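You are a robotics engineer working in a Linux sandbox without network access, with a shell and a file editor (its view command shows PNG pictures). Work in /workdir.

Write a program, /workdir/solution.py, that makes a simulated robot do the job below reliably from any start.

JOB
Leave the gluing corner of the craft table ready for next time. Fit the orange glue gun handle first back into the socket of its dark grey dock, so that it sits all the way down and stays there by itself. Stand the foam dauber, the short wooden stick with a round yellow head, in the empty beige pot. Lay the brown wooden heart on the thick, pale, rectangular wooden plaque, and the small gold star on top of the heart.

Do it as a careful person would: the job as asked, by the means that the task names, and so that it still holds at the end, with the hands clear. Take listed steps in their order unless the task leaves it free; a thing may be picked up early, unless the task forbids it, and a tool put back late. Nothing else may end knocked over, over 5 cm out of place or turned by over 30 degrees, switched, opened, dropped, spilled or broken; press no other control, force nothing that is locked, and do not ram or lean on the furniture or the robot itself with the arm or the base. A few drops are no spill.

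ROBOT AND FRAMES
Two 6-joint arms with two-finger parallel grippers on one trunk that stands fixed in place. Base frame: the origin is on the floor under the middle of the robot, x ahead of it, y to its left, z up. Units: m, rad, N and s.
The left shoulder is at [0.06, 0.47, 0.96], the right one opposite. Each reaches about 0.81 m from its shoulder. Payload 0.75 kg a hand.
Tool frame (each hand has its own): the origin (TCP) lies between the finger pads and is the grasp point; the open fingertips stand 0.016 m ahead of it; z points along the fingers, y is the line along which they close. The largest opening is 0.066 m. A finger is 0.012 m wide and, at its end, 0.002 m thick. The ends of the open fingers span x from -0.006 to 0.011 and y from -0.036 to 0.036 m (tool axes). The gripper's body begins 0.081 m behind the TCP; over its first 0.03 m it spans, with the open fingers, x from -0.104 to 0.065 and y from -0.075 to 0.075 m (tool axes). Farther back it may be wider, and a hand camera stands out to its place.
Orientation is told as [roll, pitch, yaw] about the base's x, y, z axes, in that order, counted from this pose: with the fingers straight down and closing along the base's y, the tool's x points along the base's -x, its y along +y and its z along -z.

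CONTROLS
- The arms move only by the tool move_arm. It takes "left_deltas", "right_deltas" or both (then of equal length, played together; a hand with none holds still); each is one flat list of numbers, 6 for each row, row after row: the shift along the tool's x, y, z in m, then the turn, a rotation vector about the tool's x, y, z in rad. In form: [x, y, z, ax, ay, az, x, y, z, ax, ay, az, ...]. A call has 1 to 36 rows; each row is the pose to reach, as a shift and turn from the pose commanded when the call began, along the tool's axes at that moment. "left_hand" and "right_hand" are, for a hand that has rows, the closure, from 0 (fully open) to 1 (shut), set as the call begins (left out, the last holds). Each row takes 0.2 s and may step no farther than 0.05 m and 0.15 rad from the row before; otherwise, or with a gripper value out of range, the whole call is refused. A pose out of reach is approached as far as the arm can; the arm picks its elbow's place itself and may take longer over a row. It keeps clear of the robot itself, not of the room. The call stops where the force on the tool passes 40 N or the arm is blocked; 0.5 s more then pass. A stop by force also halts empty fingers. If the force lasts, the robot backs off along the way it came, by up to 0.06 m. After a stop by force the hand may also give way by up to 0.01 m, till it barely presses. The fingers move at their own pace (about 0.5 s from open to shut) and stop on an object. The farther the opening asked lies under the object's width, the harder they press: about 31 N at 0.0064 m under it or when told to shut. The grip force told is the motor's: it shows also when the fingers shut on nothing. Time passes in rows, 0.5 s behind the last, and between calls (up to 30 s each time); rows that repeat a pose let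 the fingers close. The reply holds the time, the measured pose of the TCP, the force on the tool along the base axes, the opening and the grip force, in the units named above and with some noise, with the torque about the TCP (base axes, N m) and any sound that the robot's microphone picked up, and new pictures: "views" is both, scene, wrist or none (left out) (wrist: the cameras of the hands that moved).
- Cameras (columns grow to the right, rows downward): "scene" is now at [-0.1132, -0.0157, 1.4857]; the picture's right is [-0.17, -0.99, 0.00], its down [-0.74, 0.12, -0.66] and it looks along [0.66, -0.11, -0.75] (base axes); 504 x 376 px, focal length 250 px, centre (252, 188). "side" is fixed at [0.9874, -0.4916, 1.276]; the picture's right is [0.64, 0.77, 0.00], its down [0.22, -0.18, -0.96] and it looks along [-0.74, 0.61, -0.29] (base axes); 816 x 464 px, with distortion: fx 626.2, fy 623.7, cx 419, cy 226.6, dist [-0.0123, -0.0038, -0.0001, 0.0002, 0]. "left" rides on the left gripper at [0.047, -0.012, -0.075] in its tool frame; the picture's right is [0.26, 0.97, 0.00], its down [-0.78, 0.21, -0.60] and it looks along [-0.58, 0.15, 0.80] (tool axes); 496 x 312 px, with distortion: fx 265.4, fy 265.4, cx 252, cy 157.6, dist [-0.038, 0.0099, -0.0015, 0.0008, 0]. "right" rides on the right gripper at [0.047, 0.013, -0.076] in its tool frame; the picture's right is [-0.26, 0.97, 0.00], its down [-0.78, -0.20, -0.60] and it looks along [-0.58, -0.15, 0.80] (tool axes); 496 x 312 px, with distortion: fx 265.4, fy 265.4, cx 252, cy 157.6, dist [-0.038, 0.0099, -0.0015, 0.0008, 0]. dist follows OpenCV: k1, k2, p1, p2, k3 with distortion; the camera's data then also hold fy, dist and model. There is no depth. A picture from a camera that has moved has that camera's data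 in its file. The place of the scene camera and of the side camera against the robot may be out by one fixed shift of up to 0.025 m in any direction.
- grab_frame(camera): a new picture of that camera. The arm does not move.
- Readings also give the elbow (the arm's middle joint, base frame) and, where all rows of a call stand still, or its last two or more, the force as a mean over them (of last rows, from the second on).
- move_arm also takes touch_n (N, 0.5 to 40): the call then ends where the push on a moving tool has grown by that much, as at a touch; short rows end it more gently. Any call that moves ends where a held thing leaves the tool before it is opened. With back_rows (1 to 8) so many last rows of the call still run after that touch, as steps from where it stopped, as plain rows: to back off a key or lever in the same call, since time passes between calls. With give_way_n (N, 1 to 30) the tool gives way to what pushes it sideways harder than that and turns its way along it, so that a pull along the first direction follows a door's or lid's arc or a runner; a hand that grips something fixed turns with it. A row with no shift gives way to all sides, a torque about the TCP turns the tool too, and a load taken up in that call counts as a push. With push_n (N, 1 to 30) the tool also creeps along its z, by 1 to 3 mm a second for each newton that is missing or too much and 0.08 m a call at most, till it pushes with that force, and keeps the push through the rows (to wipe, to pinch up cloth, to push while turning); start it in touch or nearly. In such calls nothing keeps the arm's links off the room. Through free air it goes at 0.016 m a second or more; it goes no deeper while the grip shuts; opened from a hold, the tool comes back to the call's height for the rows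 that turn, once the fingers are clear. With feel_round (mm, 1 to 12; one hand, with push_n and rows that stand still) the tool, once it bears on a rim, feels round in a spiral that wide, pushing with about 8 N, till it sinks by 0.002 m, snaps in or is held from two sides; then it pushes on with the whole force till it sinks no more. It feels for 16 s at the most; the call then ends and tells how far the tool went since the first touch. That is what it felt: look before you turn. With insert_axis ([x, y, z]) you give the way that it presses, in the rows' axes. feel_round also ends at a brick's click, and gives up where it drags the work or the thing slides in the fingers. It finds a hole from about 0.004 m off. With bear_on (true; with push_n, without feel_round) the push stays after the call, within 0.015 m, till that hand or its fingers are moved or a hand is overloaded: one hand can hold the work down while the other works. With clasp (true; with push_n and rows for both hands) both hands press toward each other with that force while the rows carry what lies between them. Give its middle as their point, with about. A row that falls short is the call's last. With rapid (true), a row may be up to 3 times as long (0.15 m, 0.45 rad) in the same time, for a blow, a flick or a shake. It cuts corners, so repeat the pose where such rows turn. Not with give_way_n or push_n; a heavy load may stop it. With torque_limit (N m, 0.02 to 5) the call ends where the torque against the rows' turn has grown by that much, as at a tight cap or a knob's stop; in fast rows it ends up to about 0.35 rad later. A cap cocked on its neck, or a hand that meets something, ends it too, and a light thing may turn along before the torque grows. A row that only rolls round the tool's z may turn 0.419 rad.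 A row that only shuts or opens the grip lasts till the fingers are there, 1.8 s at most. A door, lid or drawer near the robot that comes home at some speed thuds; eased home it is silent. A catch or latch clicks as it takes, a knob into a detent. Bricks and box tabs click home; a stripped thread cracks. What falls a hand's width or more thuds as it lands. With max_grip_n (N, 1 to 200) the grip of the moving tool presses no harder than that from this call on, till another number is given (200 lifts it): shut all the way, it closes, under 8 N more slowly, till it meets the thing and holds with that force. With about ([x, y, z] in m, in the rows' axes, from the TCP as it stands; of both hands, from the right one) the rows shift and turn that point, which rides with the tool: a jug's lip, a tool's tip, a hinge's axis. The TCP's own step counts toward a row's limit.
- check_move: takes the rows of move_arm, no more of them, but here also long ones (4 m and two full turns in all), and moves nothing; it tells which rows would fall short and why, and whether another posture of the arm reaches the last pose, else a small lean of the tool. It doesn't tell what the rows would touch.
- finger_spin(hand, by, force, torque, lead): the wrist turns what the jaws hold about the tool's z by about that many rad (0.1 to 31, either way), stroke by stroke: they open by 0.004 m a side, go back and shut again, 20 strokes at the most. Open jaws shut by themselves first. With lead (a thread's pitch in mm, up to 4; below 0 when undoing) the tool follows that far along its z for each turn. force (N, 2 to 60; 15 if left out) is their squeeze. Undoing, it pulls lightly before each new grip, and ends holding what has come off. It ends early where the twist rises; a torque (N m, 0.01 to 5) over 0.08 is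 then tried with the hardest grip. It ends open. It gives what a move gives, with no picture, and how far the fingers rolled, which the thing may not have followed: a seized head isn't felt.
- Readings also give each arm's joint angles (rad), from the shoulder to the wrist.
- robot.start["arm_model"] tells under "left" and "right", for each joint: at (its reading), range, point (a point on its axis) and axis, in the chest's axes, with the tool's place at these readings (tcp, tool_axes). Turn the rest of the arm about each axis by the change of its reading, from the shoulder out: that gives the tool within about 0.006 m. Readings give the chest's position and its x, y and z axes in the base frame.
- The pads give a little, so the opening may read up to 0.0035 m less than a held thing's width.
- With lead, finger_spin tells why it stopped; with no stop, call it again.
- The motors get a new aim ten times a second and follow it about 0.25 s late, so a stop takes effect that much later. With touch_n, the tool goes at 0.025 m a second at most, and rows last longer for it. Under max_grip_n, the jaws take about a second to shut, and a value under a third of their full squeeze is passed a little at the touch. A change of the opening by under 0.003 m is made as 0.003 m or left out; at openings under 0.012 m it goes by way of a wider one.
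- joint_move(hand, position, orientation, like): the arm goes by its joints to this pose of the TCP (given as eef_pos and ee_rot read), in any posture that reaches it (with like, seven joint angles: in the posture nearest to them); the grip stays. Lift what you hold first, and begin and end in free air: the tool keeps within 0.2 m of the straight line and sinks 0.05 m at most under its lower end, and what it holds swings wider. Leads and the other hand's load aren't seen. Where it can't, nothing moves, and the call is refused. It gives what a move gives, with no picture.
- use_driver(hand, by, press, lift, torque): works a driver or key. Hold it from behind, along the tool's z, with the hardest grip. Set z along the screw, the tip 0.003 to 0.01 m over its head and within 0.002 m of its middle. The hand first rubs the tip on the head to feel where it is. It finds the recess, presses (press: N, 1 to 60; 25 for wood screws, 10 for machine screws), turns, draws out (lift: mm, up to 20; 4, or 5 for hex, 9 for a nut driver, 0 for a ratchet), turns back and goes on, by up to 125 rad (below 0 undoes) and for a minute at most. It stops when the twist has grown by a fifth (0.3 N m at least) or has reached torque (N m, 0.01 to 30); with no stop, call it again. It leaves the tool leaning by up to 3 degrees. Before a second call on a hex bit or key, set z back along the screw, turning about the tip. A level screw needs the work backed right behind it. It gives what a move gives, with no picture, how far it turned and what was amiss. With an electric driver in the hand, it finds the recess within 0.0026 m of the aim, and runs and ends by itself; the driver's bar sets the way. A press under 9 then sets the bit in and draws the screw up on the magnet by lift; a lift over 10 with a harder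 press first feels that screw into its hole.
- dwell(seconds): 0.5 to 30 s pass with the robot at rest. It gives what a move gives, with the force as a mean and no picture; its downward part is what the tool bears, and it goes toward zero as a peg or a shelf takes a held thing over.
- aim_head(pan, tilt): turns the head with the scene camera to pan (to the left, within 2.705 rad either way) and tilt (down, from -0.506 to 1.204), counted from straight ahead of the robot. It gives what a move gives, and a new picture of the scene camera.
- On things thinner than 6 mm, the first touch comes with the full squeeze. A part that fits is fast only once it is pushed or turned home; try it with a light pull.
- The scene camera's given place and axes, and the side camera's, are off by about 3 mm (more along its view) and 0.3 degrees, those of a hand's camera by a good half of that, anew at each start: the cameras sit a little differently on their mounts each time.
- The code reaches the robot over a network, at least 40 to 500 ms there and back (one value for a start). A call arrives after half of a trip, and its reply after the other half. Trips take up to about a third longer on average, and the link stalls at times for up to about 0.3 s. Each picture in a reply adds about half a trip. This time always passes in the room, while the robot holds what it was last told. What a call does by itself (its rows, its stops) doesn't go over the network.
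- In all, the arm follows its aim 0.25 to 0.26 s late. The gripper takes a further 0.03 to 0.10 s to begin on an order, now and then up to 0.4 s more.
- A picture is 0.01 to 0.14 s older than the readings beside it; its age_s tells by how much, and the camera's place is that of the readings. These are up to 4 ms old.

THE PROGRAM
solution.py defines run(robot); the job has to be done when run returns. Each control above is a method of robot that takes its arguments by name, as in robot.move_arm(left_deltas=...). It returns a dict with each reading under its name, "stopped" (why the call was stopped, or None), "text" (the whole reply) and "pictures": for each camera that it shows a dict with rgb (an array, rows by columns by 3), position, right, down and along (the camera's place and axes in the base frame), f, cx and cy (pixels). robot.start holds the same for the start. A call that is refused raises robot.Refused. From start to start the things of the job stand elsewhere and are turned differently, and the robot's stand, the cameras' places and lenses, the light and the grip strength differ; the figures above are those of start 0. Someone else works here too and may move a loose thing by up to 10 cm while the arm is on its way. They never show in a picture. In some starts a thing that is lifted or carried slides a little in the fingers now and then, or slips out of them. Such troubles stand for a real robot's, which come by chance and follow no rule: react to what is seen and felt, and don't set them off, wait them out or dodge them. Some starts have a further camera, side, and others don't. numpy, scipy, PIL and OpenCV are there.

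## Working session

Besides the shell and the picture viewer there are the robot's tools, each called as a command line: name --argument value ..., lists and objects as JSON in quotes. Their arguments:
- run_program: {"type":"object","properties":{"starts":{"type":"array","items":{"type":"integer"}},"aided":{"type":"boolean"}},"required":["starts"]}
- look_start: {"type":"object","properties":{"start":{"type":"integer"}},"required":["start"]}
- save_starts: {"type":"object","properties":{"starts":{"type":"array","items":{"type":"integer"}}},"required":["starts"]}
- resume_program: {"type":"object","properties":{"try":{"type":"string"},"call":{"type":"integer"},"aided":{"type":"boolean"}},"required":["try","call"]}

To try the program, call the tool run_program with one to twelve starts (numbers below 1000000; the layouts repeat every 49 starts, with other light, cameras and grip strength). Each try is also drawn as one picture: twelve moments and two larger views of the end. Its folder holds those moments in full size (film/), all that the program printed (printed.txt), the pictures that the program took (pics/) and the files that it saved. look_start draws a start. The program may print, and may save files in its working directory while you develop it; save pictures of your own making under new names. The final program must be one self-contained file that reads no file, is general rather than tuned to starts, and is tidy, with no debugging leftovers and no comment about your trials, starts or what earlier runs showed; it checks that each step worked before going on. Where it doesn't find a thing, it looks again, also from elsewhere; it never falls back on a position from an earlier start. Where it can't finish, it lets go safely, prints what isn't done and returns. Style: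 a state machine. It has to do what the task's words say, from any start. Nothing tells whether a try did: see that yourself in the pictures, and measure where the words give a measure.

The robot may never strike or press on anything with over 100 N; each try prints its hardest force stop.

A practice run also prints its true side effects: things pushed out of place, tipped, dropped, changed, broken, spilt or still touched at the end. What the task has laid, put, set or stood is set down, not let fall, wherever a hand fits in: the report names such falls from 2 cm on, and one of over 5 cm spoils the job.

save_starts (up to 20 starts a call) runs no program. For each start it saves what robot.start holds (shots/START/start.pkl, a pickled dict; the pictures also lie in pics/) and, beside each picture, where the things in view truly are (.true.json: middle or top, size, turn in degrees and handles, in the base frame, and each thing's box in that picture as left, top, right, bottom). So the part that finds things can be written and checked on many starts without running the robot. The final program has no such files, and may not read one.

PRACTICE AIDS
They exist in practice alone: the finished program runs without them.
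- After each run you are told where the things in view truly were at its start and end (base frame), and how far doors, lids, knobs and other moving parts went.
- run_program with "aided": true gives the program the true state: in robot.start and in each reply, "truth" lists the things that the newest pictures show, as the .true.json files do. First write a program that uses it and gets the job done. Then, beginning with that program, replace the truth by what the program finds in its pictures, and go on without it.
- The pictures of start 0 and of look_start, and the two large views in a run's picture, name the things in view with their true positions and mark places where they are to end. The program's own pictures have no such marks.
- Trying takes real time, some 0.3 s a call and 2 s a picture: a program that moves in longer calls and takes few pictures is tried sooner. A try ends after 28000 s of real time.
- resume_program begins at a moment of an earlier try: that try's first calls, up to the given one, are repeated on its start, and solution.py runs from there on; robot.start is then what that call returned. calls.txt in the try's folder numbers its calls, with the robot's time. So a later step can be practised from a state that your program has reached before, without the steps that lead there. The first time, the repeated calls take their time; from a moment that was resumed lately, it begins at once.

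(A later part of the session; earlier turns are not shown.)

```bash
cd /workdir; ls; wc -l src/*; cat dev/build.sh; cat dev/wrap.py
```

```text
dev
pics
runs
shots
solution.py
src
start0
  199 src/p1_geometry.py
  290 src/p2_shapes.py
  197 src/p3_pictures.py
  445 src/p4_world.py
  237 src/p5_planning.py
  129 src/p6_motion.py
  340 src/p7_job.py
 1837 total
#!/bin/bash
cd /workdir; cat src/p[1-9]*.py > solution.py
if [ "$1" != final ]; then cat dev/wrap.py >> solution.py; [ -n "$1" ] && cat "$1" >> solution.py; fi
python -c "import ast;ast.parse(open('solution.py').read())" && wc -l solution.py

# ======================= development wrapper (not part of the final program) =======================
import faulthandler, pickle, time, sys, builtins, traceback
faulthandler.dump_traceback_later(1500, exit=True)
np.set_printoptions(precision=1, suppress=True, linewidth=220)
_LOG = open('log.txt', 'w', buffering=1); _EV = []; _N = [0]; _T0 = time.time(); _JOB = []
def _log(*a): builtins.print(*a, file=_LOG)
def print(*a): _log('PRINT', *a); builtins.print(*a)
_call = Driver.call
def _c(self, control, **k):
    _N[0] += 1
    if _N[0] > 900: raise SystemExit('too many calls')
    r = _call(self, control, **k); _EV.append(('call', _N[0], control, k, {a: b for a, b in r.items() if a != 'pictures'}))
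    if r.get('pictures'): _EV.append(('pic', _N[0], r['pictures']))
    if r.get('stopped'): _log('  STOPPED', r['stopped'])
    return r
Driver.call = _c
_follow = Driver.follow
def _f(self, side, path, pace, **o):
    q0 = self.world.q[side].copy()
    try: _follow(self, side, path, pace, **o)
    finally:
        r = [e for e in _EV if e[0] == 'call'][-1][4]; q = self.world.q[side]; d = difference(tool_pose(side, q), tool_pose(side, path[-1]))
        _EV.append(('follow', _N[0], side, q0, np.array(path), q.copy(), self.aim[side].copy(), self.lag[side].heading.copy()))
        _log('  %3d t%.0f %s to' % (_N[0], r['time'], side[0]), self.world.tool(side)[:3, 3] * 1000, 'err', d[:3] * 1000, '%.1fdeg' % (norm(d[3:]) / DEG), 'F', np.round(r[side + '_contact_force']).astype(int), 'w %.1f' % (r[side + '_grip_width'] * 1000))
Driver.follow = _f
_sf = Driver.set_fingers
def _s(self, side, opening, force=200):
    try: _sf(self, side, opening, force)
    finally:
        r = [e for e in _EV if e[0] == 'call'][-1][4]; _log('  %3d fingers %s -> %.1f force %s' % (_N[0], side, r[side + '_grip_width'] * 1000, r[side + '_finger_force']))
Driver.set_fingers = _s
_see = World.see
def _w(self, view, wanted, fallen=()):
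    def snap(): return {a: copy.deepcopy(b) for a, b in vars(self).items() if a != 'overview'}
    before = snap(); old = {n: self.thing(n) for n in self.known}; t = time.time(); seen = _see(self, view, wanted, fallen)
    _EV.append(('see', _N[0], view.camera, set(wanted), set(fallen), before, snap(), set(seen))); o = ''
    for n in SHAPES:
        if n not in self.known: continue
        e = self.evidence(view, n)
        if e.share > .1 or n in wanted:
            d = difference(self.thing(n), old[n]) if n in old else None
            o += ' |%s%s %d %d %d%s' % (n[:3].upper() if n in wanted else n[:3], '' if n in seen else '?', *(np.array(e) * 99), ' new %s' % (self.thing(n)[:3, 3] * 1000) if d is None else ' d%.1f,%.1f' % (norm(d[:3]) * 1000, norm(d[3:]) / DEG))
    _log('  %3d SEE %s %.1fs%s' % (_N[0], view.camera, time.time() - t, o))
    return seen
World.see = _w
def _snap(job):
    return pickle.dumps(({a: b for a, b in vars(job.world).items() if a != 'overview'}, (job.driver.aim, {s: vars(l) for s, l in job.driver.lag.items()}),
            {a: (tuple(b) if a == 'leg' and b else STEPS.index(b) if a == 'step' and b else b) for a, b in vars(job).items() if a not in ('world', 'driver')}))
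def _events(name):
    import glob
    return pickle.load(open(glob.glob('/workdir/runs/%s*/ev.pkl' % name)[0], 'rb'))
def _restore(robot, name, n):
    ev = _events(name); job = Job(type('R', (), {'start': ev[0][2]})); job.driver.robot = robot; state = None
    st = [e for e in ev if e[0] == 'state' and e[1] == n]
    if st:
        w, d, j = pickle.loads(st[0][3]); state = State[st[0][2]]; vars(job.world).update(w); job.driver.aim = d[0]; [vars(job.driver.lag[s]).update(d[1][s]) for s in SIDES]; vars(job).update(j)
        job.leg = job.leg and Leg(*job.leg); job.step = None if job.step is None else STEPS[job.step]
    else:
        vars(job.world).update([e for e in ev if e[0] == 'see' and e[1] <= n][-1][6]); job.world.read(robot.start)
        for e in ev:
            if e[0] == 'follow' and e[1] <= n: job.driver.aim[e[2]], job.driver.lag[e[2]].heading = e[6], e[7]; job.driver.lag[e[2]].learn(e[5] - e[6], e[4][-1] - e[3], e[5] - e[3])
    v = [View('scene', e[2]['scene']) for e in ev if e[0] == 'pic' and 'scene' in e[2] and e[1] <= n]
    if v: job.world.overview = v[0]; job.world.prepare(v[0])
    _EV.append(ev[0]); _EV.extend(e for e in ev if e[0] == 'pic' and 'scene' in e[2] and e[1] <= n); _N[0] = n
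    return job, state
def truth(word):
    r = [e for e in _EV if e[0] == 'call'][-1][4]
    return [(t['centre'], t['yaw'], t.get('tilt')) for t in r.get('truth', []) if word in t['name'] and 'centre' in t][:1]
for _st in State:
    def _mk(fn, nm):
        def g(self):
            _log('%s (%.0fs) %s' % (nm, time.time() - _T0, self.step.thing if self.step else ''))
            _EV.append(('state', _N[0], nm, _snap(self)))
            r = fn(self)
            if nm == 'PLAN' and r is State.REACH:
                T = self.world.thing(self.step.thing) @ self.leg.grasp
                _log('  leg', self.step.thing, self.leg.side, 'relay' if self.leg.relay else '', 'tilt %.0f' % (math.acos(-T[2, 2]) / DEG), 'at', self.leg.grasp[:3, 3] * 1000, 'roll %.0f' % (math.asin(T[2, 1]) / DEG), 'q', joint_angles(self.leg.side, T).round(2).tolist())
            return r
        return g
    setattr(Job, _st.name.lower(), _mk(getattr(Job, _st.name.lower()), _st.name))
def run(robot):
    state = None
    if RESUME: job, state = _restore(robot, *RESUME)
    else: job = Job(robot); _EV.append(('start', 0, robot.start))
    try:
        if ONLY: ONLY(job)
        else: job.run(*[state] * bool(state))
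    except BaseException:
        _log(traceback.format_exc()); raise
    finally:
        for n in job.world.base:
            T = job.world.thing(n); _log('END', n, T[:3, 3] * 1000, 'yaw %.0f tilt %.1f' % (math.atan2(T[1, 0], T[0, 0]) / DEG, math.acos(min(T[2, 2], 1)) / DEG))
        pickle.dump(_EV, open('ev.pkl', 'wb')); builtins.print('calls', _N[0], 'real %.0fs' % (time.time() - _T0))
ONLY = RESUME = None
```

```bash
cd /workdir; cat src/p1_geometry.py src/p2_shapes.py
```

```text
"""Tidies the gluing corner: gun into its dock, dauber into its pot, heart on the plaque, star on the heart.

The things are found by matching their known shapes to the edges and colours in the pictures.
One Kalman filter holds their poses together with the errors of the arms and cameras.
A state machine (class Job) takes the steps in order and checks each by touch and by sight.
"""
import copy
import enum
import itertools
import math
from collections import Counter, namedtuple

import cv2
import numpy as np
from numpy.linalg import inv, norm
from scipy.spatial import ConvexHull, cKDTree
from scipy.spatial.transform import Rotation

# ---------------------------------------------------------------------------------- geometry

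X, Y, Z = np.eye(3)
DEG = math.pi / 180
TABLE = 0.86                                # height of the craft table
WORK_AREA = ((0.24, -0.38), (0.76, 0.38))   # the part of it that lies before the robot
SIDES = ('left', 'right')
OTHER = {'left': 'right', 'right': 'left'}


def unit(v):
    return v / np.maximum(norm(v, axis=-1, keepdims=True), 1e-12)


def turn(vector):
    """The pose that turns by a rotation vector."""
    T = np.eye(4)
    T[:3, :3] = cv2.Rodrigues(np.array(vector, float))[0]
    return T


def shift(vector):
    T = np.eye(4)
    T[:3, 3] = vector
    return T


def apply(T, points):
    return np.asarray(points) @ T[:3, :3].T + T[:3, 3]


def nudge(T, step):
    """T shifted by step[:3] and turned about its own origin by step[3:], in its parent's axes."""
    out = turn(step[3:]) @ T
    out[:3, 3] = T[:3, 3] + step[:3]
    return out


def difference(A, B):
    """The step that nudges pose B into pose A."""
    R = A[:3, :3] @ B[:3, :3].T
    axis = np.array([R[2, 1] - R[1, 2], R[0, 2] - R[2, 0], R[1, 0] - R[0, 1]]) / 2
    sine = norm(axis)
    angle = math.atan2(sine, (np.trace(R) - 1) / 2)
    return np.concatenate([A[:3, 3] - B[:3, 3], axis * angle / max(sine, 1e-12)])


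def cheaper(*options):
    """Of several pairs of cost and choice, the first with the lowest cost."""
    return min(options, key=lambda option: option[0])


def grid(low, high, step):
    """Points at height zero that cover a rectangle."""
    xs, ys = (np.arange(a, b + 1e-9, step) for a, b in zip(low, high))
    return np.array([(x, y, 0.0) for x in xs for y in ys])


def corners(low, high):
    return np.array(list(itertools.product(*zip(low, high))), float)


def circle(axis, count):
    """Unit vectors spread round an axis."""
    u = X if abs(axis[2]) > 0.9 else Z
    angles = (np.arange(count) + 0.5) * 2 * math.pi / count
    return np.outer(np.cos(angles), u) + np.outer(np.sin(angles), np.cross(axis, u))


class Solids:
    """A union of convex bodies, each given by its corners."""

    def __init__(self, bodies, spacing=0.008):
        planes = [np.unique(ConvexHull(body).equations.round(7), axis=0) for body in bodies]
        self.first = np.cumsum([0] + [len(p) for p in planes[:-1]])
        self.normals, self.offsets = np.hsplit(np.concatenate(planes), [3])
        self.frames = [self._frame(body, p, spacing) for body, p in zip(bodies, planes)]
        self.points = np.concatenate(self.frames)
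        self.corners = np.concatenate(bodies)

    @staticmethod
    def _frame(body, planes, spacing):
        """Points along the edges of one body."""
        on_plane = np.abs(body @ planes[:, :3].T + planes[:, 3]) < 1e-6
        points = [body]
        for i, j in itertools.combinations(range(len(body)), 2):
            if (on_plane[i] & on_plane[j]).sum() >= 2:
                points.append(np.linspace(body[i], body[j], int(norm(body[i] - body[j]) / spacing) + 2)[1:-1])
        return np.concatenate(points)

    def gaps(self, points):
        """How far each of the points stays outside, at least; negative inside."""
        return np.maximum.reduceat(self.normals @ points.T + self.offsets, self.first).min(0)

    def gap(self, points):
        return self.gaps(points).min() if len(points) else 1.0

    def hides(self, eye, points):
        """Which of the points lie behind a body as seen from the eye."""
        length = norm(eye - points, axis=1)
        rate = self.normals @ unit(eye - points).T
        cut = -(self.normals @ points.T + self.offsets + 0.0008) / np.where(abs(rate) < 1e-9, 1e-9, rate)
        enter = np.maximum.reduceat(np.where(rate <= -1e-9, cut, 0.002), self.first)
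        leave = np.minimum.reduceat(np.where(rate > -1e-9, cut, length), self.first)
        return (np.maximum(enter, 0.002) < leave).any(0)


# ---------------------------------------------------------------------------------- the arms

SHOULDER = {'left': np.array([0.06, 0.47, 0.96]), 'right': np.array([0.06, -0.47, 0.96])}
UPPER_ARM, FOREARM, HAND = np.array([0.0595, 0, 0.3]), 0.3, 0.1997
FINGERS_DOWN = turn(math.pi * Y)
OPEN = 0.066
PARKED = np.array([0, -0.28, 1.40, 0, 2.02, 0])

UPPER_ARM_BODY = Solids([corners((-0.035, -0.045, 0.05), (0.035, 0.045, 0.3)),
                         corners((-0.035, -0.05, 0.26), (0.09, 0.05, 0.335))], 0.03)
FOREARM_BODY = Solids([corners((-0.03, -0.045, -0.03), (0.03, 0.045, 0.19)),
                       corners((-0.035, -0.04, 0.19), (0.035, 0.04, 0.325))], 0.03)
HAND_BODY = Solids([corners((-0.030, -0.076, -0.098), (0.036, 0.076, -0.068)),
                    corners((-0.106, -0.030, -0.137), (-0.030, 0.030, -0.086)),
                    corners((0.036, -0.027, -0.097), (0.067, 0.027, -0.068)),
                    corners((-0.036, -0.036, -0.225), (0.036, 0.036, -0.098))], 0.015)
FINGER_TIP = np.array([(0.0083, 0, 0.016), (-0.0017, 0, 0.016)])
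FINGER_FACE = np.vstack([np.linspace(FINGER_TIP[0], corner, 60)
                         for corner in (FINGER_TIP[1], (0.0244, 0, -0.042))] + [np.linspace(FINGER_TIP[1], (-0.0225, 0, -0.042), 60)])
FINGER_BODY = Solids([np.vstack([FINGER_TIP, FINGER_TIP + 0.0025 * Y,
                                 [(0.0244, 0.0058, -0.042), (-0.0225, 0.0058, -0.042),
                                  (0.0198, 0.0272, -0.042), (-0.0170, 0.0272, -0.042)]]),
                      corners((-0.026, 0.0058, -0.070), (0.026, 0.028, -0.042)),
                      corners((0.026, 0.0058, -0.070), (0.034, 0.022, -0.052))], 0.004)


def link_poses(side, q):
    """The poses of upper arm, forearm and tool at the joint angles q."""
    upper = shift(SHOULDER[side]) @ turn(q[0] * Z) @ turn(q[1] * Y)
    fore = upper @ shift(UPPER_ARM) @ turn(q[2] * Y)
    tool = fore @ shift(FOREARM * Z) @ turn(q[3] * Z) @ turn(q[4] * Y) @ turn(q[5] * Z) @ shift(HAND * Z)
    return upper, fore, tool


def tool_pose(side, q):
    return link_poses(side, q)[2]


def joint_angles(side, T):
    """The joint angles, elbow up, for one tool pose or an array of them."""
    wrist = T[..., :3, 3] - HAND * T[..., :3, 2] - SHOULDER[side]
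    upper, offset = norm(UPPER_ARM), math.atan2(UPPER_ARM[0], UPPER_ARM[2])
    bend = np.arccos(np.clip(((wrist ** 2).sum(-1) - upper ** 2 - FOREARM ** 2) / (2 * upper * FOREARM), -1, 1))
    waist = np.arctan2(wrist[..., 1], wrist[..., 0])
    lean = (np.arctan2(norm(wrist[..., :2], axis=-1), wrist[..., 2])
            - np.arctan2(FOREARM * np.sin(bend), upper + FOREARM * np.cos(bend)))
    cw, sw, cp, sp = (f(a)[..., None] for a in (waist, lean + bend) for f in (np.cos, np.sin))
    ahead, across = cw * T[..., 0, :3] + sw * T[..., 1, :3], cw * T[..., 1, :3] - sw * T[..., 0, :3]
    below, along = cp * ahead - sp * T[..., 2, :3], sp * ahead + cp * T[..., 2, :3]
    return np.stack([waist, lean - offset, bend + offset, np.arctan2(across[..., 2], below[..., 2]),
                     np.arccos(np.clip(along[..., 2], -1, 1)), np.arctan2(along[..., 1], -along[..., 0])], -1)


def strain(side, T, slack=0.0):
    """The cost of tool poses for the arm; infinite near the limits of its joints, less so with slack (rad)."""
    q = joint_angles(side, T)
    low = np.array([-1.9, -1.0, 0.70, -2.2, 0.40, -2.78]) - slack
    high = np.array([1.9, 1.08, 2.40, 2.2, 2.03, 2.78]) + slack
    near = np.maximum(np.maximum(low + 0.3 - q, q - high + 0.3), 0) / 0.3
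    return np.where(((q >= low) & (q <= high)).all(-1), near ** 2 @ [1, 1, 2, 1, 1, 1], np.inf)


def finger_poses(tool, opening):
    """The poses of both fingers; the second is the mirror image of the first."""
    return [tool @ np.diag([1, sign, 1, 1]) @ shift(opening / 2 * Y) for sign in (1, -1)]


def arm_parts(side, q, opening):
    """Pairs of body and pose that make up an arm, the fingers last."""
    upper, fore, tool = link_poses(side, q)
    return [(UPPER_ARM_BODY, upper), (FOREARM_BODY, fore), (HAND_BODY, tool),
            *((FINGER_BODY, T) for T in finger_poses(tool, opening))]


# ---------------------------------------------------------------------------------- the things

# Ranges of log brightness, log red/green and log green/blue, each against the table's colour.
COLOURS = {
    'orange': ((-0.85, 0.15), (0.16, 0.95), (0.14, 0.90)),
    'black': ((-2.50, -0.75), (-0.25, 0.35), (-0.45, 0.20)),
    'grey': ((-1.50, -0.12), (-0.22, 0.14), (-0.45, 0.02)),
    'yellow': ((-0.80, 0.20), (-0.10, 0.40), (0.33, 1.40)),
    'gold': ((-0.80, 0.25), (-0.10, 0.50), (0.23, 1.40)),
    'beige': ((-0.90, 0.10), (0.02, 0.45), (0.05, 0.58)),
    'shade': ((-2.20, -0.35), (0.02, 0.45), (-0.08, 0.45)),
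    'brown': ((-0.95, -0.08), (0.15, 0.65), (-0.08, 0.30)),
    'plain': ((-1.60, 0.30), (-0.25, 0.65), (-0.45, 0.16)),
    'pale': ((-0.25, 0.20), (-0.06, 0.10), (-0.10, 0.14)),
}
SMOOTH, CREASE, TUBE = range(3)


class Shape:
    """A thing's bodies, sample points on its edges, and spots of known colour.

    An edge sample has a direction, the normals of the two faces that meet there and a radius of rounding.
    """

    def __init__(self, symmetry=1):
        self.symmetry = symmetry
        self.rests = [np.eye(4)]
        self._bodies, self._edges, self._spots = [], [], []

    def line(self, a, b, normal1, normal2, count, radius=0.0, kind=CREASE):
        for u in (np.arange(count) + 0.5) / max(count, 1):
            self._edges.append(np.r_[a + (b - a) * u, unit(b - a), normal1, normal2, radius, kind])

    def ring(self, centre, axis, size, count, radius=0.0, kind=SMOOTH, facing=1):
        for out in circle(axis, count):
            self._edges.append(np.r_[centre + (size - radius) * out - radius * axis, np.cross(axis, out),
                                     axis, facing * out, radius, kind])

    def box(self, low, high, counts=(0, 0, 0), radius=0.0, kind=SMOOTH):
        low, high = np.array(low), np.array(high)
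        self._bodies.append(corners(low + 0.2 * radius, high - 0.2 * radius))
        half = np.diag((high - low) / 2 - radius)
        for k, a, b in itertools.product(range(3), (-1, 1), (-1, 1)):
            u, v = a * half[k - 1], b * half[k - 2]
            middle = (low + high) / 2 + u + v
            self.line(middle - half[k], middle + half[k], unit(u), unit(v), counts[k], radius, kind)

    def rod(self, a, b, size, count=0, rim=(0, 0), radius=0.001):
        a, b = np.array(a), np.array(b)
        axis = unit(b - a)
        self._bodies.append(np.vstack([end + size * circle(axis, 12) for end in (a, b)]))
        for sign, end, samples in zip((-1, 1), (a, b), rim):
            self.line(a, b, sign * axis, 0 * axis, count, size, TUBE)
            self.ring(end, sign * axis, size, samples, radius)

    def outline(self, points, top, count, bottom=None):
        """The upper, and maybe the lower, edges of a wall that runs anticlockwise through the points."""
        for a, b in zip(points, np.roll(points, -1, 0)):
            out = np.cross(unit(b - a), Z)
            self.line(a + top * Z, b + top * Z, Z, out, count)
            if bottom is not None:
                self.line(a + bottom * Z, b + bottom * Z, -Z, out, count, kind=SMOOTH)

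    def slab(self, points, top):
        self._bodies.append(np.vstack([points, points + top * Z]))

    def spots(self, colour, points, depth=0.0):
        """Points that show in this colour; they lie up to depth under the surface."""
        self._spots += [np.r_[point, depth, list(COLOURS).index(colour)] for point in points]

    def finish(self):
        edges, spots = np.array(self._edges), np.array(self._spots)
        self.point, self.along, self.normal1, self.normal2 = np.hsplit(edges[:, :12], 4)
        self.radius, self.kind = edges[:, 12], edges[:, 13]
        self.spot, self.spot_depth, self.spot_colour = spots[:, :3], spots[:, 3], spots[:, 4].astype(int)
        self.solids = Solids(self._bodies)
        self.height = self.solids.corners[:, 2].max()
        self.extent = norm(self.solids.points[:, :2], axis=1).max()
        return self

    def contour(self, eye):
        """The points and directions of the edges that face the eye."""
        sight = unit(eye - self.point)
        a, b = (self.normal1 * sight).sum(1), (self.normal2 * sight).sum(1)
        tube, crease = self.kind == TUBE, (self.kind == CREASE) & (a > 0) & (b > 0)
        between, out = unit(self.normal1 + self.normal2), unit(np.cross(self.along, sight))
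        out *= np.sign((np.where(tube[:, None], self.along, out) * between).sum(1))[:, None]
        points = self.point + self.radius[:, None] * np.where(crease[:, None], between, out)
        shown = tube | crease | (a * b < 0)
        return points[shown], self.along[shown]


def rectangle(x0, x1, half_width):
    return np.array([(x0, -half_width, 0), (x1, -half_width, 0), (x1, half_width, 0), (x0, half_width, 0)])


BARREL_HEIGHT, BARREL_RADIUS = 0.1186, 0.0188
SOCKET_FLOOR, SOCKET_RIM = 0.016, 0.042
POT_FLOOR, POT_RIM = 0.007, 0.080
LOBE_RADIUS, HEART_TOP, PLAQUE_TOP = 0.022, 0.010, 0.014
HEART_SQUARE = -0.0022 * Y


def gun_shape():
    """Origin under the middle of the foot, x toward the nozzle."""
    shape, z = Shape(), BARREL_HEIGHT
    shape.box((-0.025, -0.015, 0), (0.025, 0.015, 0.030), (8, 6, 4), 0.003)
    shape.box((-0.0186, -0.0128, 0.028), (0.0168, 0.0128, z), (0, 0, 12), 0.007)
    shape.rod((-0.0398, 0, z), (0.0703, 0, z), BARREL_RADIUS, 16, (24, 24), 0.003)
    shape.box((0.027, -0.006, 0.060), (0.036, 0.006, 0.100))
    shape.rod((0.070, 0, z - 0.003), (0.084, 0, z - 0.003), 0.011)
    shape.rod((0.084, 0, z - 0.004), (0.098, 0, z - 0.004), 0.006)
    shape.rod((-0.085, 0, z), (-0.040, 0, z), 0.0055)
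    shape.spots('orange', [(x, 0, z) + 0.011 * out for x, out in 
                           zip(np.linspace(-0.03, 0.06, 12), itertools.cycle(circle(X, 4)))], 0.035)
    shape.spots('orange', [(0, 0, h) for h in np.linspace(0.045, 0.09, 4)], 0.03)
    shape.spots('black', [(x, y, 0.015) for x in (-0.017, 0, 0.017) for y in (-0.007, 0.007)], 0.025)
    shape.rests += [shift(0.015 * Z) @ turn(sign * 88 * DEG * X) for sign in (1, -1)]
    return shape.finish()


def dock_shape():
    """Origin on the table under the middle of the socket, x toward the drip pad."""
    shape = Shape()
    shape.box((-0.0615, -0.0603, 0), (0.1403, 0.0603, 0.0115), (20, 12, 0), 0.003)
    shape.box((-0.0322, -0.0218, 0.004), (0.0322, 0.0218, SOCKET_RIM), (8, 6, 4), 0.003)
    shape.box((0.045, -0.053, 0.010), (0.075, -0.030, 0.026))
    shape.outline(rectangle(-0.0295, 0.0295, 0.019)[::-1], SOCKET_RIM, 7)
    shape.outline(rectangle(0.067, 0.130, 0.030), 0.015, 8)
    shape.spots('orange', grid((0.08, -0.018), (0.12, 0.018), 0.018) + 0.015 * Z)
    shape.spots('grey', [(x, y, 0.013) for x in (-0.05, -0.01, 0.03, 0.09, 0.125) for y in (-0.046, 0.046)])
    shape.spots('black', [(x, 0, SOCKET_RIM) for x in (-0.015, 0, 0.015)])
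    return shape.finish()


def dauber_shape():
    shape = Shape(symmetry=0)
    shape.rod((0, 0, 0), (0, 0, 0.0214), 0.0177, 4, (24, 24), 0.002)
    shape.rod((0, 0, 0.0214), (0, 0, 0.100), 0.0076, 16, (0, 12))
    shape.spots('yellow', 0.011 * circle(Z, 8) + 0.011 * Z, 0.022)
    shape.spots('beige', [h * Z for h in np.linspace(0.04, 0.094, 6)], 0.025)
    shape.rests.append(shift(0.0177 * Z) @ turn(97 * DEG * Y))
    return shape.finish()


def pot_shape():
    shape = Shape(symmetry=0)
    shape.rod((0, 0, 0), (0, 0, POT_RIM), 0.0274, 10, (0, 24))
    shape.ring(0 * Z, -Z, 0.0259, 24, 0.001)
    shape.ring(POT_RIM * Z, Z, 0.0243, 32, kind=CREASE, facing=-1)
    shape.spots('shade', 0.013 * circle(Z, 6) + POT_RIM * Z)
    shape.spots('beige', np.vstack([0.022 * circle(Z, 8) + h * Z for h in (0.015, 0.035)]), 0.012)
    return shape.finish()


def heart_shape():
    """A square on its tip with two half discs; y points from the tip to the notch."""
    shape, r = Shape(), LOBE_RADIUS
    arc = np.radians(np.linspace(-45, 135, 15))
    lobe = np.c_[np.cos(arc), np.sin(arc), 0 * arc] * r + (X + Y) * r / math.sqrt(2)
    half = np.vstack([np.linspace(-math.sqrt(2) * r * Y, lobe[0], 9)[:-1], lobe])
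    shape.outline(np.vstack([half, half[-2:0:-1] * (-1, 1, 1)]) + HEART_SQUARE, HEART_TOP, 1, bottom=0)
    for mirror in ((1, 1, 1), (-1, 1, 1)):
        shape.slab(np.vstack([lobe, half[0], lobe[0] * (-1, 1, 1)]) * mirror + HEART_SQUARE, HEART_TOP)
        shape.spots('brown', (0.7 * half[1:-2:4] * mirror) + HEART_SQUARE + HEART_TOP * Z)
    return shape.finish()


def plaque_shape():
    shape = Shape(symmetry=2)
    shape.box((-0.0546, -0.0422, 0), (0.0546, 0.0422, PLAQUE_TOP), (16, 12, 0), 0.001, CREASE)
    shape.spots('pale', grid((-0.045, -0.03), (0.045, 0.03), 0.03) + PLAQUE_TOP * Z)
    return shape.finish()


def star_shape():
    """One of the five tips points along y."""
    shape = Shape(symmetry=5)
    angles = np.radians(90 + 36 * np.arange(10))
    points = np.c_[np.cos(angles), np.sin(angles), 0 * angles] * np.tile([0.0182, 0.009], 5)[:, None]
    shape.outline(points, 0.004, 3, bottom=0)
    for k in range(0, 10, 2):
        shape.slab(np.array([points[k - 1], points[k], points[k + 1], -0.3 * points[k]]), 0.004)
    shape.spots('gold', np.vstack([0.35 * points[::2], 0 * Z]) + 0.004 * Z)
    shape.spots('plain', 2.2 * points[1::2] + 0.004 * Z)
    return shape.finish()


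SHAPES = {'dock': dock_shape(), 'gun': gun_shape(), 'heart': heart_shape(), 'pot': pot_shape(),
          'dauber': dauber_shape(), 'plaque': plaque_shape(), 'star': star_shape()}

# A step puts a thing on a support, with its origin at seat in the support's frame. On its way there it
# passes a rim of that height over the seat, and it counts as done within play of the seat.
Step = namedtuple('Step', 'thing support seat rim play words')
STEPS = (
    Step('gun', 'dock', SOCKET_FLOOR * Z, SOCKET_RIM - SOCKET_FLOOR, 0.008, 'the glue gun in its dock'),
    Step('dauber', 'pot', POT_FLOOR * Z, POT_RIM - POT_FLOOR, 0.018, 'the foam dauber in the pot'),
    Step('heart', 'plaque', PLAQUE_TOP * Z, 0.0, 0.014, 'the heart on the plaque'),
    Step('star', 'heart', HEART_TOP * Z + 0.002 * Y, 0.0, 0.011, 'the star on the heart'),
)
HOVER = 0.026   # how far over the rim a thing arrives
CONTAINER = {step.thing: step.support for step in STEPS if step.rim}
# What else than the table a thing may be found on, and how high.
BEARERS = {'gun': [('dock', SOCKET_FLOOR), ('dock', 0.012)],
           'dauber': [('pot', POT_FLOOR), ('dock', 0.012)],
           'heart': [('plaque', PLAQUE_TOP), ('dock', 0.012)],
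           'star': [('heart', HEART_TOP), ('plaque', PLAQUE_TOP), ('dock', 0.012)]}

# The table's fittings, in the dock's frame: the corner of its top, the racks with cards and seals,
# and the spaces of the tall tools and of the dock's cord.
CORNER = Solids([corners((-0.14, -0.21, -1), (0.32, 0.30, 1))], 1.0)
RACKS = [corners((-0.3, -0.2, -0.1), (0.045, -0.075, 0.016)), corners((0.11, -0.195, -0.1), (0.29, -0.145, 0.016))]
FITTINGS = Solids(RACKS + [corners((-0.6, -1.0, -0.1), (0.36, -0.33, 0.25)),
                           corners((-0.5, -0.1, -0.1), (-0.08, 0.1, 0.11))], 1.0)

# ---------------------------------------------------------------------------------- grasps

# Tool poses in a thing's frame with their costs; the openings to come and to go with; the range of
# widths that a good hold reads; and the squeeze.
Grasps = namedtuple('Grasps', 'poses costs opening release widths force')
PAD = np.array([0.003, 0, 0.004])


def pinch(heading, tilt, flip):
    """The tool pointing down, its tip swung by tilt toward the heading, and maybe turned half round."""
    return turn(heading * Z) @ turn(-tilt * Y) @ FINGERS_DOWN @ turn(flip * math.pi * Z)


def flat_pinch(point, heading, tilt, flip, thickness):
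    """A pinch of a flat thing, and how far its fingers reach back and ahead of the point within that thickness.

    The lowest corners of the fingertips are at the height of the point.
    """
    tool = pinch(heading, tilt, flip)
    face = apply(tool, FINGER_FACE)
    lowest = face[:, 2].min()
    along = face[face[:, 2] < lowest + thickness] @ (math.cos(heading), math.sin(heading), 0)
    return shift(point - lowest * Z) @ tool, along.min(), along.max()


def gun_grasps():
    """Across the barrel, with the shut fingers clear of handle and trigger."""
    keep_off = np.vstack([SHAPES['gun'].solids.frames[k] for k in (1, 3)])
    keep_off = keep_off[keep_off[:, 2] < BARREL_HEIGHT - 0.016]
    for x, pitch, roll, flip in itertools.product(np.arange(-0.02, 0.051, 0.01), range(-70, 71, 10),
                                                  range(-84, 85, 12), (0, 1)):
        tool = shift((x, 0, BARREL_HEIGHT)) @ turn(roll * DEG * X) @ pinch(0, pitch * DEG, flip) @ shift(-PAD + 0.004 * Z)
        if all(FINGER_BODY.gap(apply(inv(T), keep_off)) > 0.001 for T in finger_poses(tool, 2 * BARREL_RADIUS)):
            yield tool, ((x - 0.01) / 0.03) ** 2 + (pitch / 55) ** 2 + min((roll / 30) ** 2, 3) + 0.3 * flip


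def dauber_grasps():
    """Across the stick near its end."""
    for heading, tilt, flip in itertools.product(range(0, 360, 15), (0, 10, 20, 30, 40, 50, 60, 70, 80), (0, 1)):
        yield (shift(0.088 * Z) @ pinch(heading * DEG, tilt * DEG, flip) @ shift(-PAD - 0.002 * Z),
               ((tilt - 10) / 35) ** 2 + 0.6 * flip)


def heart_grasps():
    """The heart is wider than the fingers open: they take the wedge between its top and one straight side."""
    half_angle, top = 22.5 * DEG, 0.0351
    for sign, width, tilt, flip in itertools.product((1, -1), (0.056, 0.050), range(-40, 56, 5), (0, 1)):
        inward = np.array([-sign * math.cos(half_angle), -math.sin(half_angle), 0])
        middle = (2 * top * sign, top, 0.0015) + inward * width / 2 / math.tan(half_angle)
        tool, _, ahead = flat_pinch(middle, math.atan2(inward[1], inward[0]), tilt * DEG, flip, 0.008)
        yield shift(-ahead * inward) @ tool, ((tilt - 15) / 25) ** 2 + (0.056 - width) / 0.006 + 0.5 * flip


def star_grasps():
    """Between one tip and the two opposite."""
    for tip, tilt, flip in itertools.product(range(10), range(-40, 41, 5), (0, 1)):
        tool, back, ahead = flat_pinch(0.0015 * Y * (-1) ** tip, 0, tilt * DEG, flip, 0.003)
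        yield turn(tip * 36 * DEG * Z) @ shift(-(back + ahead) / 2 * X) @ tool, (tilt / 15) ** 2 + 0.5 * flip


def grasp_set(name, candidates, opening, *rest):
    """Those of the candidates in which the open hand is clear of the thing itself."""
    points = SHAPES[name].solids.points
    kept = [(tool, cost) for tool, cost in candidates
            if HAND_BODY.gap(apply(inv(tool), points)) > 0.007
            and all(FINGER_BODY.gap(apply(inv(T), points)) > 0.003 for T in finger_poses(tool, opening))]
    return Grasps(*(np.array(column) for column in zip(*kept)), opening, *rest)


GRASPS = {'gun': grasp_set('gun', gun_grasps(), OPEN, OPEN, (0.028, 0.044), 200),
          'dauber': grasp_set('dauber', dauber_grasps(), 0.058, 0.034, (0.008, 0.020), 200),
          'heart': grasp_set('heart', heart_grasps(), OPEN, OPEN, (0.042, 0.063), 7),
          'star': grasp_set('star', star_grasps(), 0.054, 0.044, (0.020, 0.036), 7)}
```

```bash
cd /workdir; cat src/p3_pictures.py
```

```text
# ---------------------------------------------------------------------------------- pictures

ORIENTATIONS = 8


class View:
    """One picture as from a pinhole camera. World.prepare sets its pose and what the robot hides."""

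    def __init__(self, camera, picture):
        self.camera = camera
        self.focal = np.array([picture['f'], picture.get('fy', picture['f'])], float)
        self.centre = np.array([picture['cx'], picture['cy']], float) - 0.5
        rgb = np.ascontiguousarray(picture['rgb'][..., :3])
        if 'dist' in picture:
            matrix = np.array([[self.focal[0], 0, self.centre[0]], [0, self.focal[1], self.centre[1]], [0, 0, 1]])
            rgb = cv2.undistort(rgb, matrix, np.array(picture['dist'], float))
        self.size = np.array(rgb.shape[1::-1])
        self.rgb = cv2.GaussianBlur(rgb.astype(np.float32), (0, 0), 0.5)
        self.image = cv2.GaussianBlur(np.sqrt(rgb.astype(np.float32) / 255), (0, 0), 0.6)
        self.given = shift(picture['position'])
        self.given[:3, :3] = Rotation.from_matrix(np.c_[picture['right'], picture['down'], picture['along']]).as_matrix()
        self.pose = self.given
        self.blocked = np.zeros(rgb.shape[:2], np.uint8)
        self.table_colour, self.grain = np.median(self.rgb, (0, 1)), 0.003
        self._maps = {}

    @property
    def eye(self):
        return self.pose[:3, 3]

    def local(self, points):
        return (points - self.eye) @ self.pose[:3, :3]

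    def project(self, points):
        local = self.local(points)
        pixels = local[..., :2] / np.maximum(local[..., 2:], 0.005) * self.focal + self.centre
        return np.where(local[..., 2:] > 0.005, pixels, -999.0)

    def pixel_size(self, point):
        return max(self.local(point)[2], 0.03) / self.focal[0]

    def across(self, points, directions):
        """For edges: their normals in the picture, and how far they move along these per metre of shift."""
        local = self.local(points)
        rates = np.eye(2, 3) - local[:, :2, None] / local[:, None, 2:] * Z
        rates = (rates * self.focal[:, None] / local[:, None, 2:]) @ self.pose[:3, :3].T
        normals = unit(np.einsum('nij,nj->ni', rates, directions))[:, ::-1] * (1, -1)
        return normals, np.einsum('ni,nij->nj', normals, rates)

    @staticmethod
    def at(image, pixels):
        if pixels.size == 0:
            return np.zeros(pixels.shape[:-1] + image.shape[2:])
        flat = pixels.astype(np.float32).reshape(len(pixels), -1, 2)
        values = cv2.remap(image, flat, None, cv2.INTER_LINEAR, borderMode=cv2.BORDER_REPLICATE)
        return values.reshape(pixels.shape[:-1] + image.shape[2:])

    def shows(self, points):
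        """Which points fall into the picture and beside the robot."""
        pixels = self.project(points)
        columns, rows = np.clip(pixels + 0.5, 0, self.size - 1).astype(int).T
        return ((pixels > 3) & (pixels < self.size - 4)).all(1) & (self.blocked[rows, columns] == 0)

    def block(self, points, margin):
        """Marks the part of the picture that a convex body covers, with a margin in pixels."""
        pixels = self.project(points[self.local(points)[:, 2] > 0.008])
        if len(pixels) > 2:
            hull = cv2.convexHull(np.round(pixels).astype(np.int32))
            cv2.fillConvexPoly(self.blocked, hull, 255)
            cv2.polylines(self.blocked, [hull], True, 255, int(2 * margin + 1))

    def fork(self):
        """A copy in which more can be blocked."""
        twin = copy.copy(self)
        twin.blocked, twin._maps = self.blocked.copy(), {}
        return twin

    def sample_table(self, points):
        """Takes the table's colour and the strength of its grain from points that mostly lie on it."""
        pixels = self.project(points[self.shows(points)])
        if len(pixels) >= 20:
            colours = self.at(self.rgb, pixels)
            self.table_colour = np.median(colours[colours[:, 1] >= np.percentile(colours[:, 1], 30)], 0)
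            step = self.at(self.image, pixels + 0.35) - self.at(self.image, pixels - 0.35)
            self.grain = float(np.clip(np.percentile(norm(step, axis=1), 35), 0.002, 0.008))
        self._maps = {}

    def find_edges(self, pixels, normals, reach):
        """The offsets along the normals, and the strengths, of the likeliest edges within reach."""
        steps = np.arange(-reach - 1, reach + 1.01, 0.5)
        lines = pixels[:, None] + steps[:, None] * normals[:, None]
        along = (normals[:, ::-1] * (1, -1))[:, None]
        profile = sum(self.at(self.image, lines + k * along) for k in (-1, 0, 1)) / 3
        slope = norm(profile[:, 2:] - profile[:, :-2], axis=2)
        before, middle, after, steps = slope[:, :-2], slope[:, 1:-1], slope[:, 2:], steps[2:-2]
        merit = (middle >= before) * (middle >= after) * np.sqrt(middle) * np.exp(-(steps / reach) ** 2)
        best = np.arange(len(pixels)), merit.argmax(1)
        bend = np.minimum(before[best] - 2 * middle[best] + after[best], -1e-6)
        offsets = steps[best[1]] + np.clip(0.25 * (before[best] - after[best]) / bend, -0.5, 0.5)
        return offsets, np.where(merit[best] > 0, middle[best], 0)

    def sureness(self, strengths):
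        """From 0 to 1: how far edges of these strengths stand out from the grain."""
        return strengths ** 2 / (strengths ** 2 + (3 * self.grain) ** 2)

    def _framed(self, maps, neutral):
        maps = np.where(self.blocked == 0, np.array(maps, np.float32), np.float32(neutral))
        maps[:, [0, -1], :] = maps[:, :, [0, -1]] = neutral
        return maps

    def edge_maps(self, tolerance):
        """For each orientation: how surely an edge lies within the tolerance (pixels) of each pixel."""
        if tolerance not in self._maps:
            dx, dy = (cv2.Sobel(self.image, cv2.CV_32F, k, 1 - k, scale=1 / 8) for k in (1, 0))
            angles = np.arange(ORIENTATIONS) * math.pi / ORIENTATIONS
            slopes = np.array([norm(dx * math.cos(a) + dy * math.sin(a), axis=2) for a in angles])
            slopes = np.maximum(slopes - 1.4 * np.roll(slopes, ORIENTATIONS // 2, 0), 0) * (self.blocked == 0)
            disc = cv2.getStructuringElement(cv2.MORPH_ELLIPSE, (2 * (tolerance // 2) + 1,) * 2)
            self._maps[tolerance] = self._framed(
                [cv2.GaussianBlur(cv2.dilate(s / (s + 4 * self.grain), disc), (0, 0), 0.3 + 0.35 * tolerance)
                 for s in slopes.astype(np.float32)], 0.15)
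        return self._maps[tolerance]

    def colour_maps(self):
        """For each of COLOURS: how well each pixel fits it."""
        if 'colours' not in self._maps:
            red, green, blue = np.log((self.rgb + 12) / (self.table_colour + 12)).transpose(2, 0, 1)
            measures = ((red, 0.15), (red - green, 0.05), (green - blue, 0.07))
            self._maps['colours'] = self._framed(
                [np.exp(-sum(((value - np.clip(value, *bounds)) / soft) ** 2
                             for (value, soft), bounds in zip(measures, ranges))) for ranges in COLOURS.values()], 0.35)
        return self._maps['colours']

    def mean_of(self, maps, layers, points, offsets):
        """For each offset: the mean that the maps hold at the points shifted by it, each point in its own layer."""
        local = self.local(points).T.astype(np.float32)[:, None] + (offsets @ self.pose[:3, :3]).T.astype(np.float32)[..., None]
        depth = np.maximum(local[2], np.float32(0.005))
        column, row = (np.clip(local[k] / depth * np.float32(self.focal[k]) + np.float32(self.centre[k] + 0.5),
                               0, self.size[k] - 1).astype(np.int32) for k in (0, 1))
        return maps.ravel()[(layers * self.size[1] + row) * self.size[0] + column].mean(1)

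    def colour_fit(self, spots, colours, offsets):
        """For each offset: how well the spots, shifted by it, show all of their colours."""
        fits = [self.mean_of(self.colour_maps(), colour, spots[colours == colour], offsets) for colour in set(colours)]
        return np.prod(fits, 0) ** (1 / len(fits))

    def edge_layers(self, points, directions):
        normals = self.across(points, directions)[0]
        return np.round(np.arctan2(normals[:, 1], normals[:, 0]) * ORIENTATIONS / math.pi).astype(int) % ORIENTATIONS

    def match(self, name, pose, offsets, tolerance):
        """How well a thing fits the picture when its pose is shifted by each of the offsets."""
        shape = SHAPES[name]
        colour = self.colour_fit(apply(pose, shape.spot), shape.spot_colour, offsets)
        scores = np.zeros(len(offsets))
        likely = np.flatnonzero(colour > 0.42)
        tiles = np.floor(offsets[likely] / 0.12) @ (1, 100, 10000)
        for tile in np.unique(tiles):
            group = likely[tiles == tile]
            middle = offsets[group].mean(0)
            eye = apply(inv(pose), self.eye - middle)
            points, directions = shape.contour(eye)
            keep = np.flatnonzero(~shape.solids.hides(eye, points))
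            keep = keep[::len(keep) // 70 + 1]
            points, directions = apply(pose, points[keep]), directions[keep] @ pose[:3, :3].T
            layers = self.edge_layers(points + middle, directions)
            edges = self.mean_of(self.edge_maps(tolerance), layers, points, offsets[group])
            scores[group] = (0.15 + edges) * colour[group] ** (2 if name == 'star' else 0.7)
        return scores

    def candidates(self, name, poses, offsets, count):
        """The best-fitting distinct poses among all of the poses, each shifted by all of the offsets."""
        tolerance = int(np.clip(round(0.003 / self.pixel_size(poses[0][:3, 3] + offsets.mean(0))), 1, 7))
        found = []
        for pose in poses:
            scores = self.match(name, pose, offsets, tolerance)
            for _ in range(3):
                k = scores.argmax()
                if scores[k] > 0.2:
                    found.append((scores[k], shift(offsets[k]) @ pose))
                scores[norm(offsets - offsets[k], axis=1) < 0.012] = 0
        distinct = []
        for _, pose in sorted(found, key=lambda item: -item[0]):
            steps = [difference(pose, other) for other in distinct]
            if len(distinct) < count and all(norm(step[:3]) > 0.008 or norm(step[3:]) > 0.3 for step in steps):
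                distinct.append(pose)
        return distinct


def resting_poses(name, height, rest):
    """A thing that rests this way at the origin of a surface of this height, in all of its turns."""
    shape = SHAPES[name]
    period = 2 * math.pi if rest[2, 2] < 0.9 else 2 * math.pi / shape.symmetry if shape.symmetry else 0.01
    yaws = np.linspace(0, period, math.ceil(period * max(shape.extent, 0.03) / 0.006), endpoint=False)
    return [shift(height * Z) @ turn(yaw * Z) @ rest for yaw in yaws]
```

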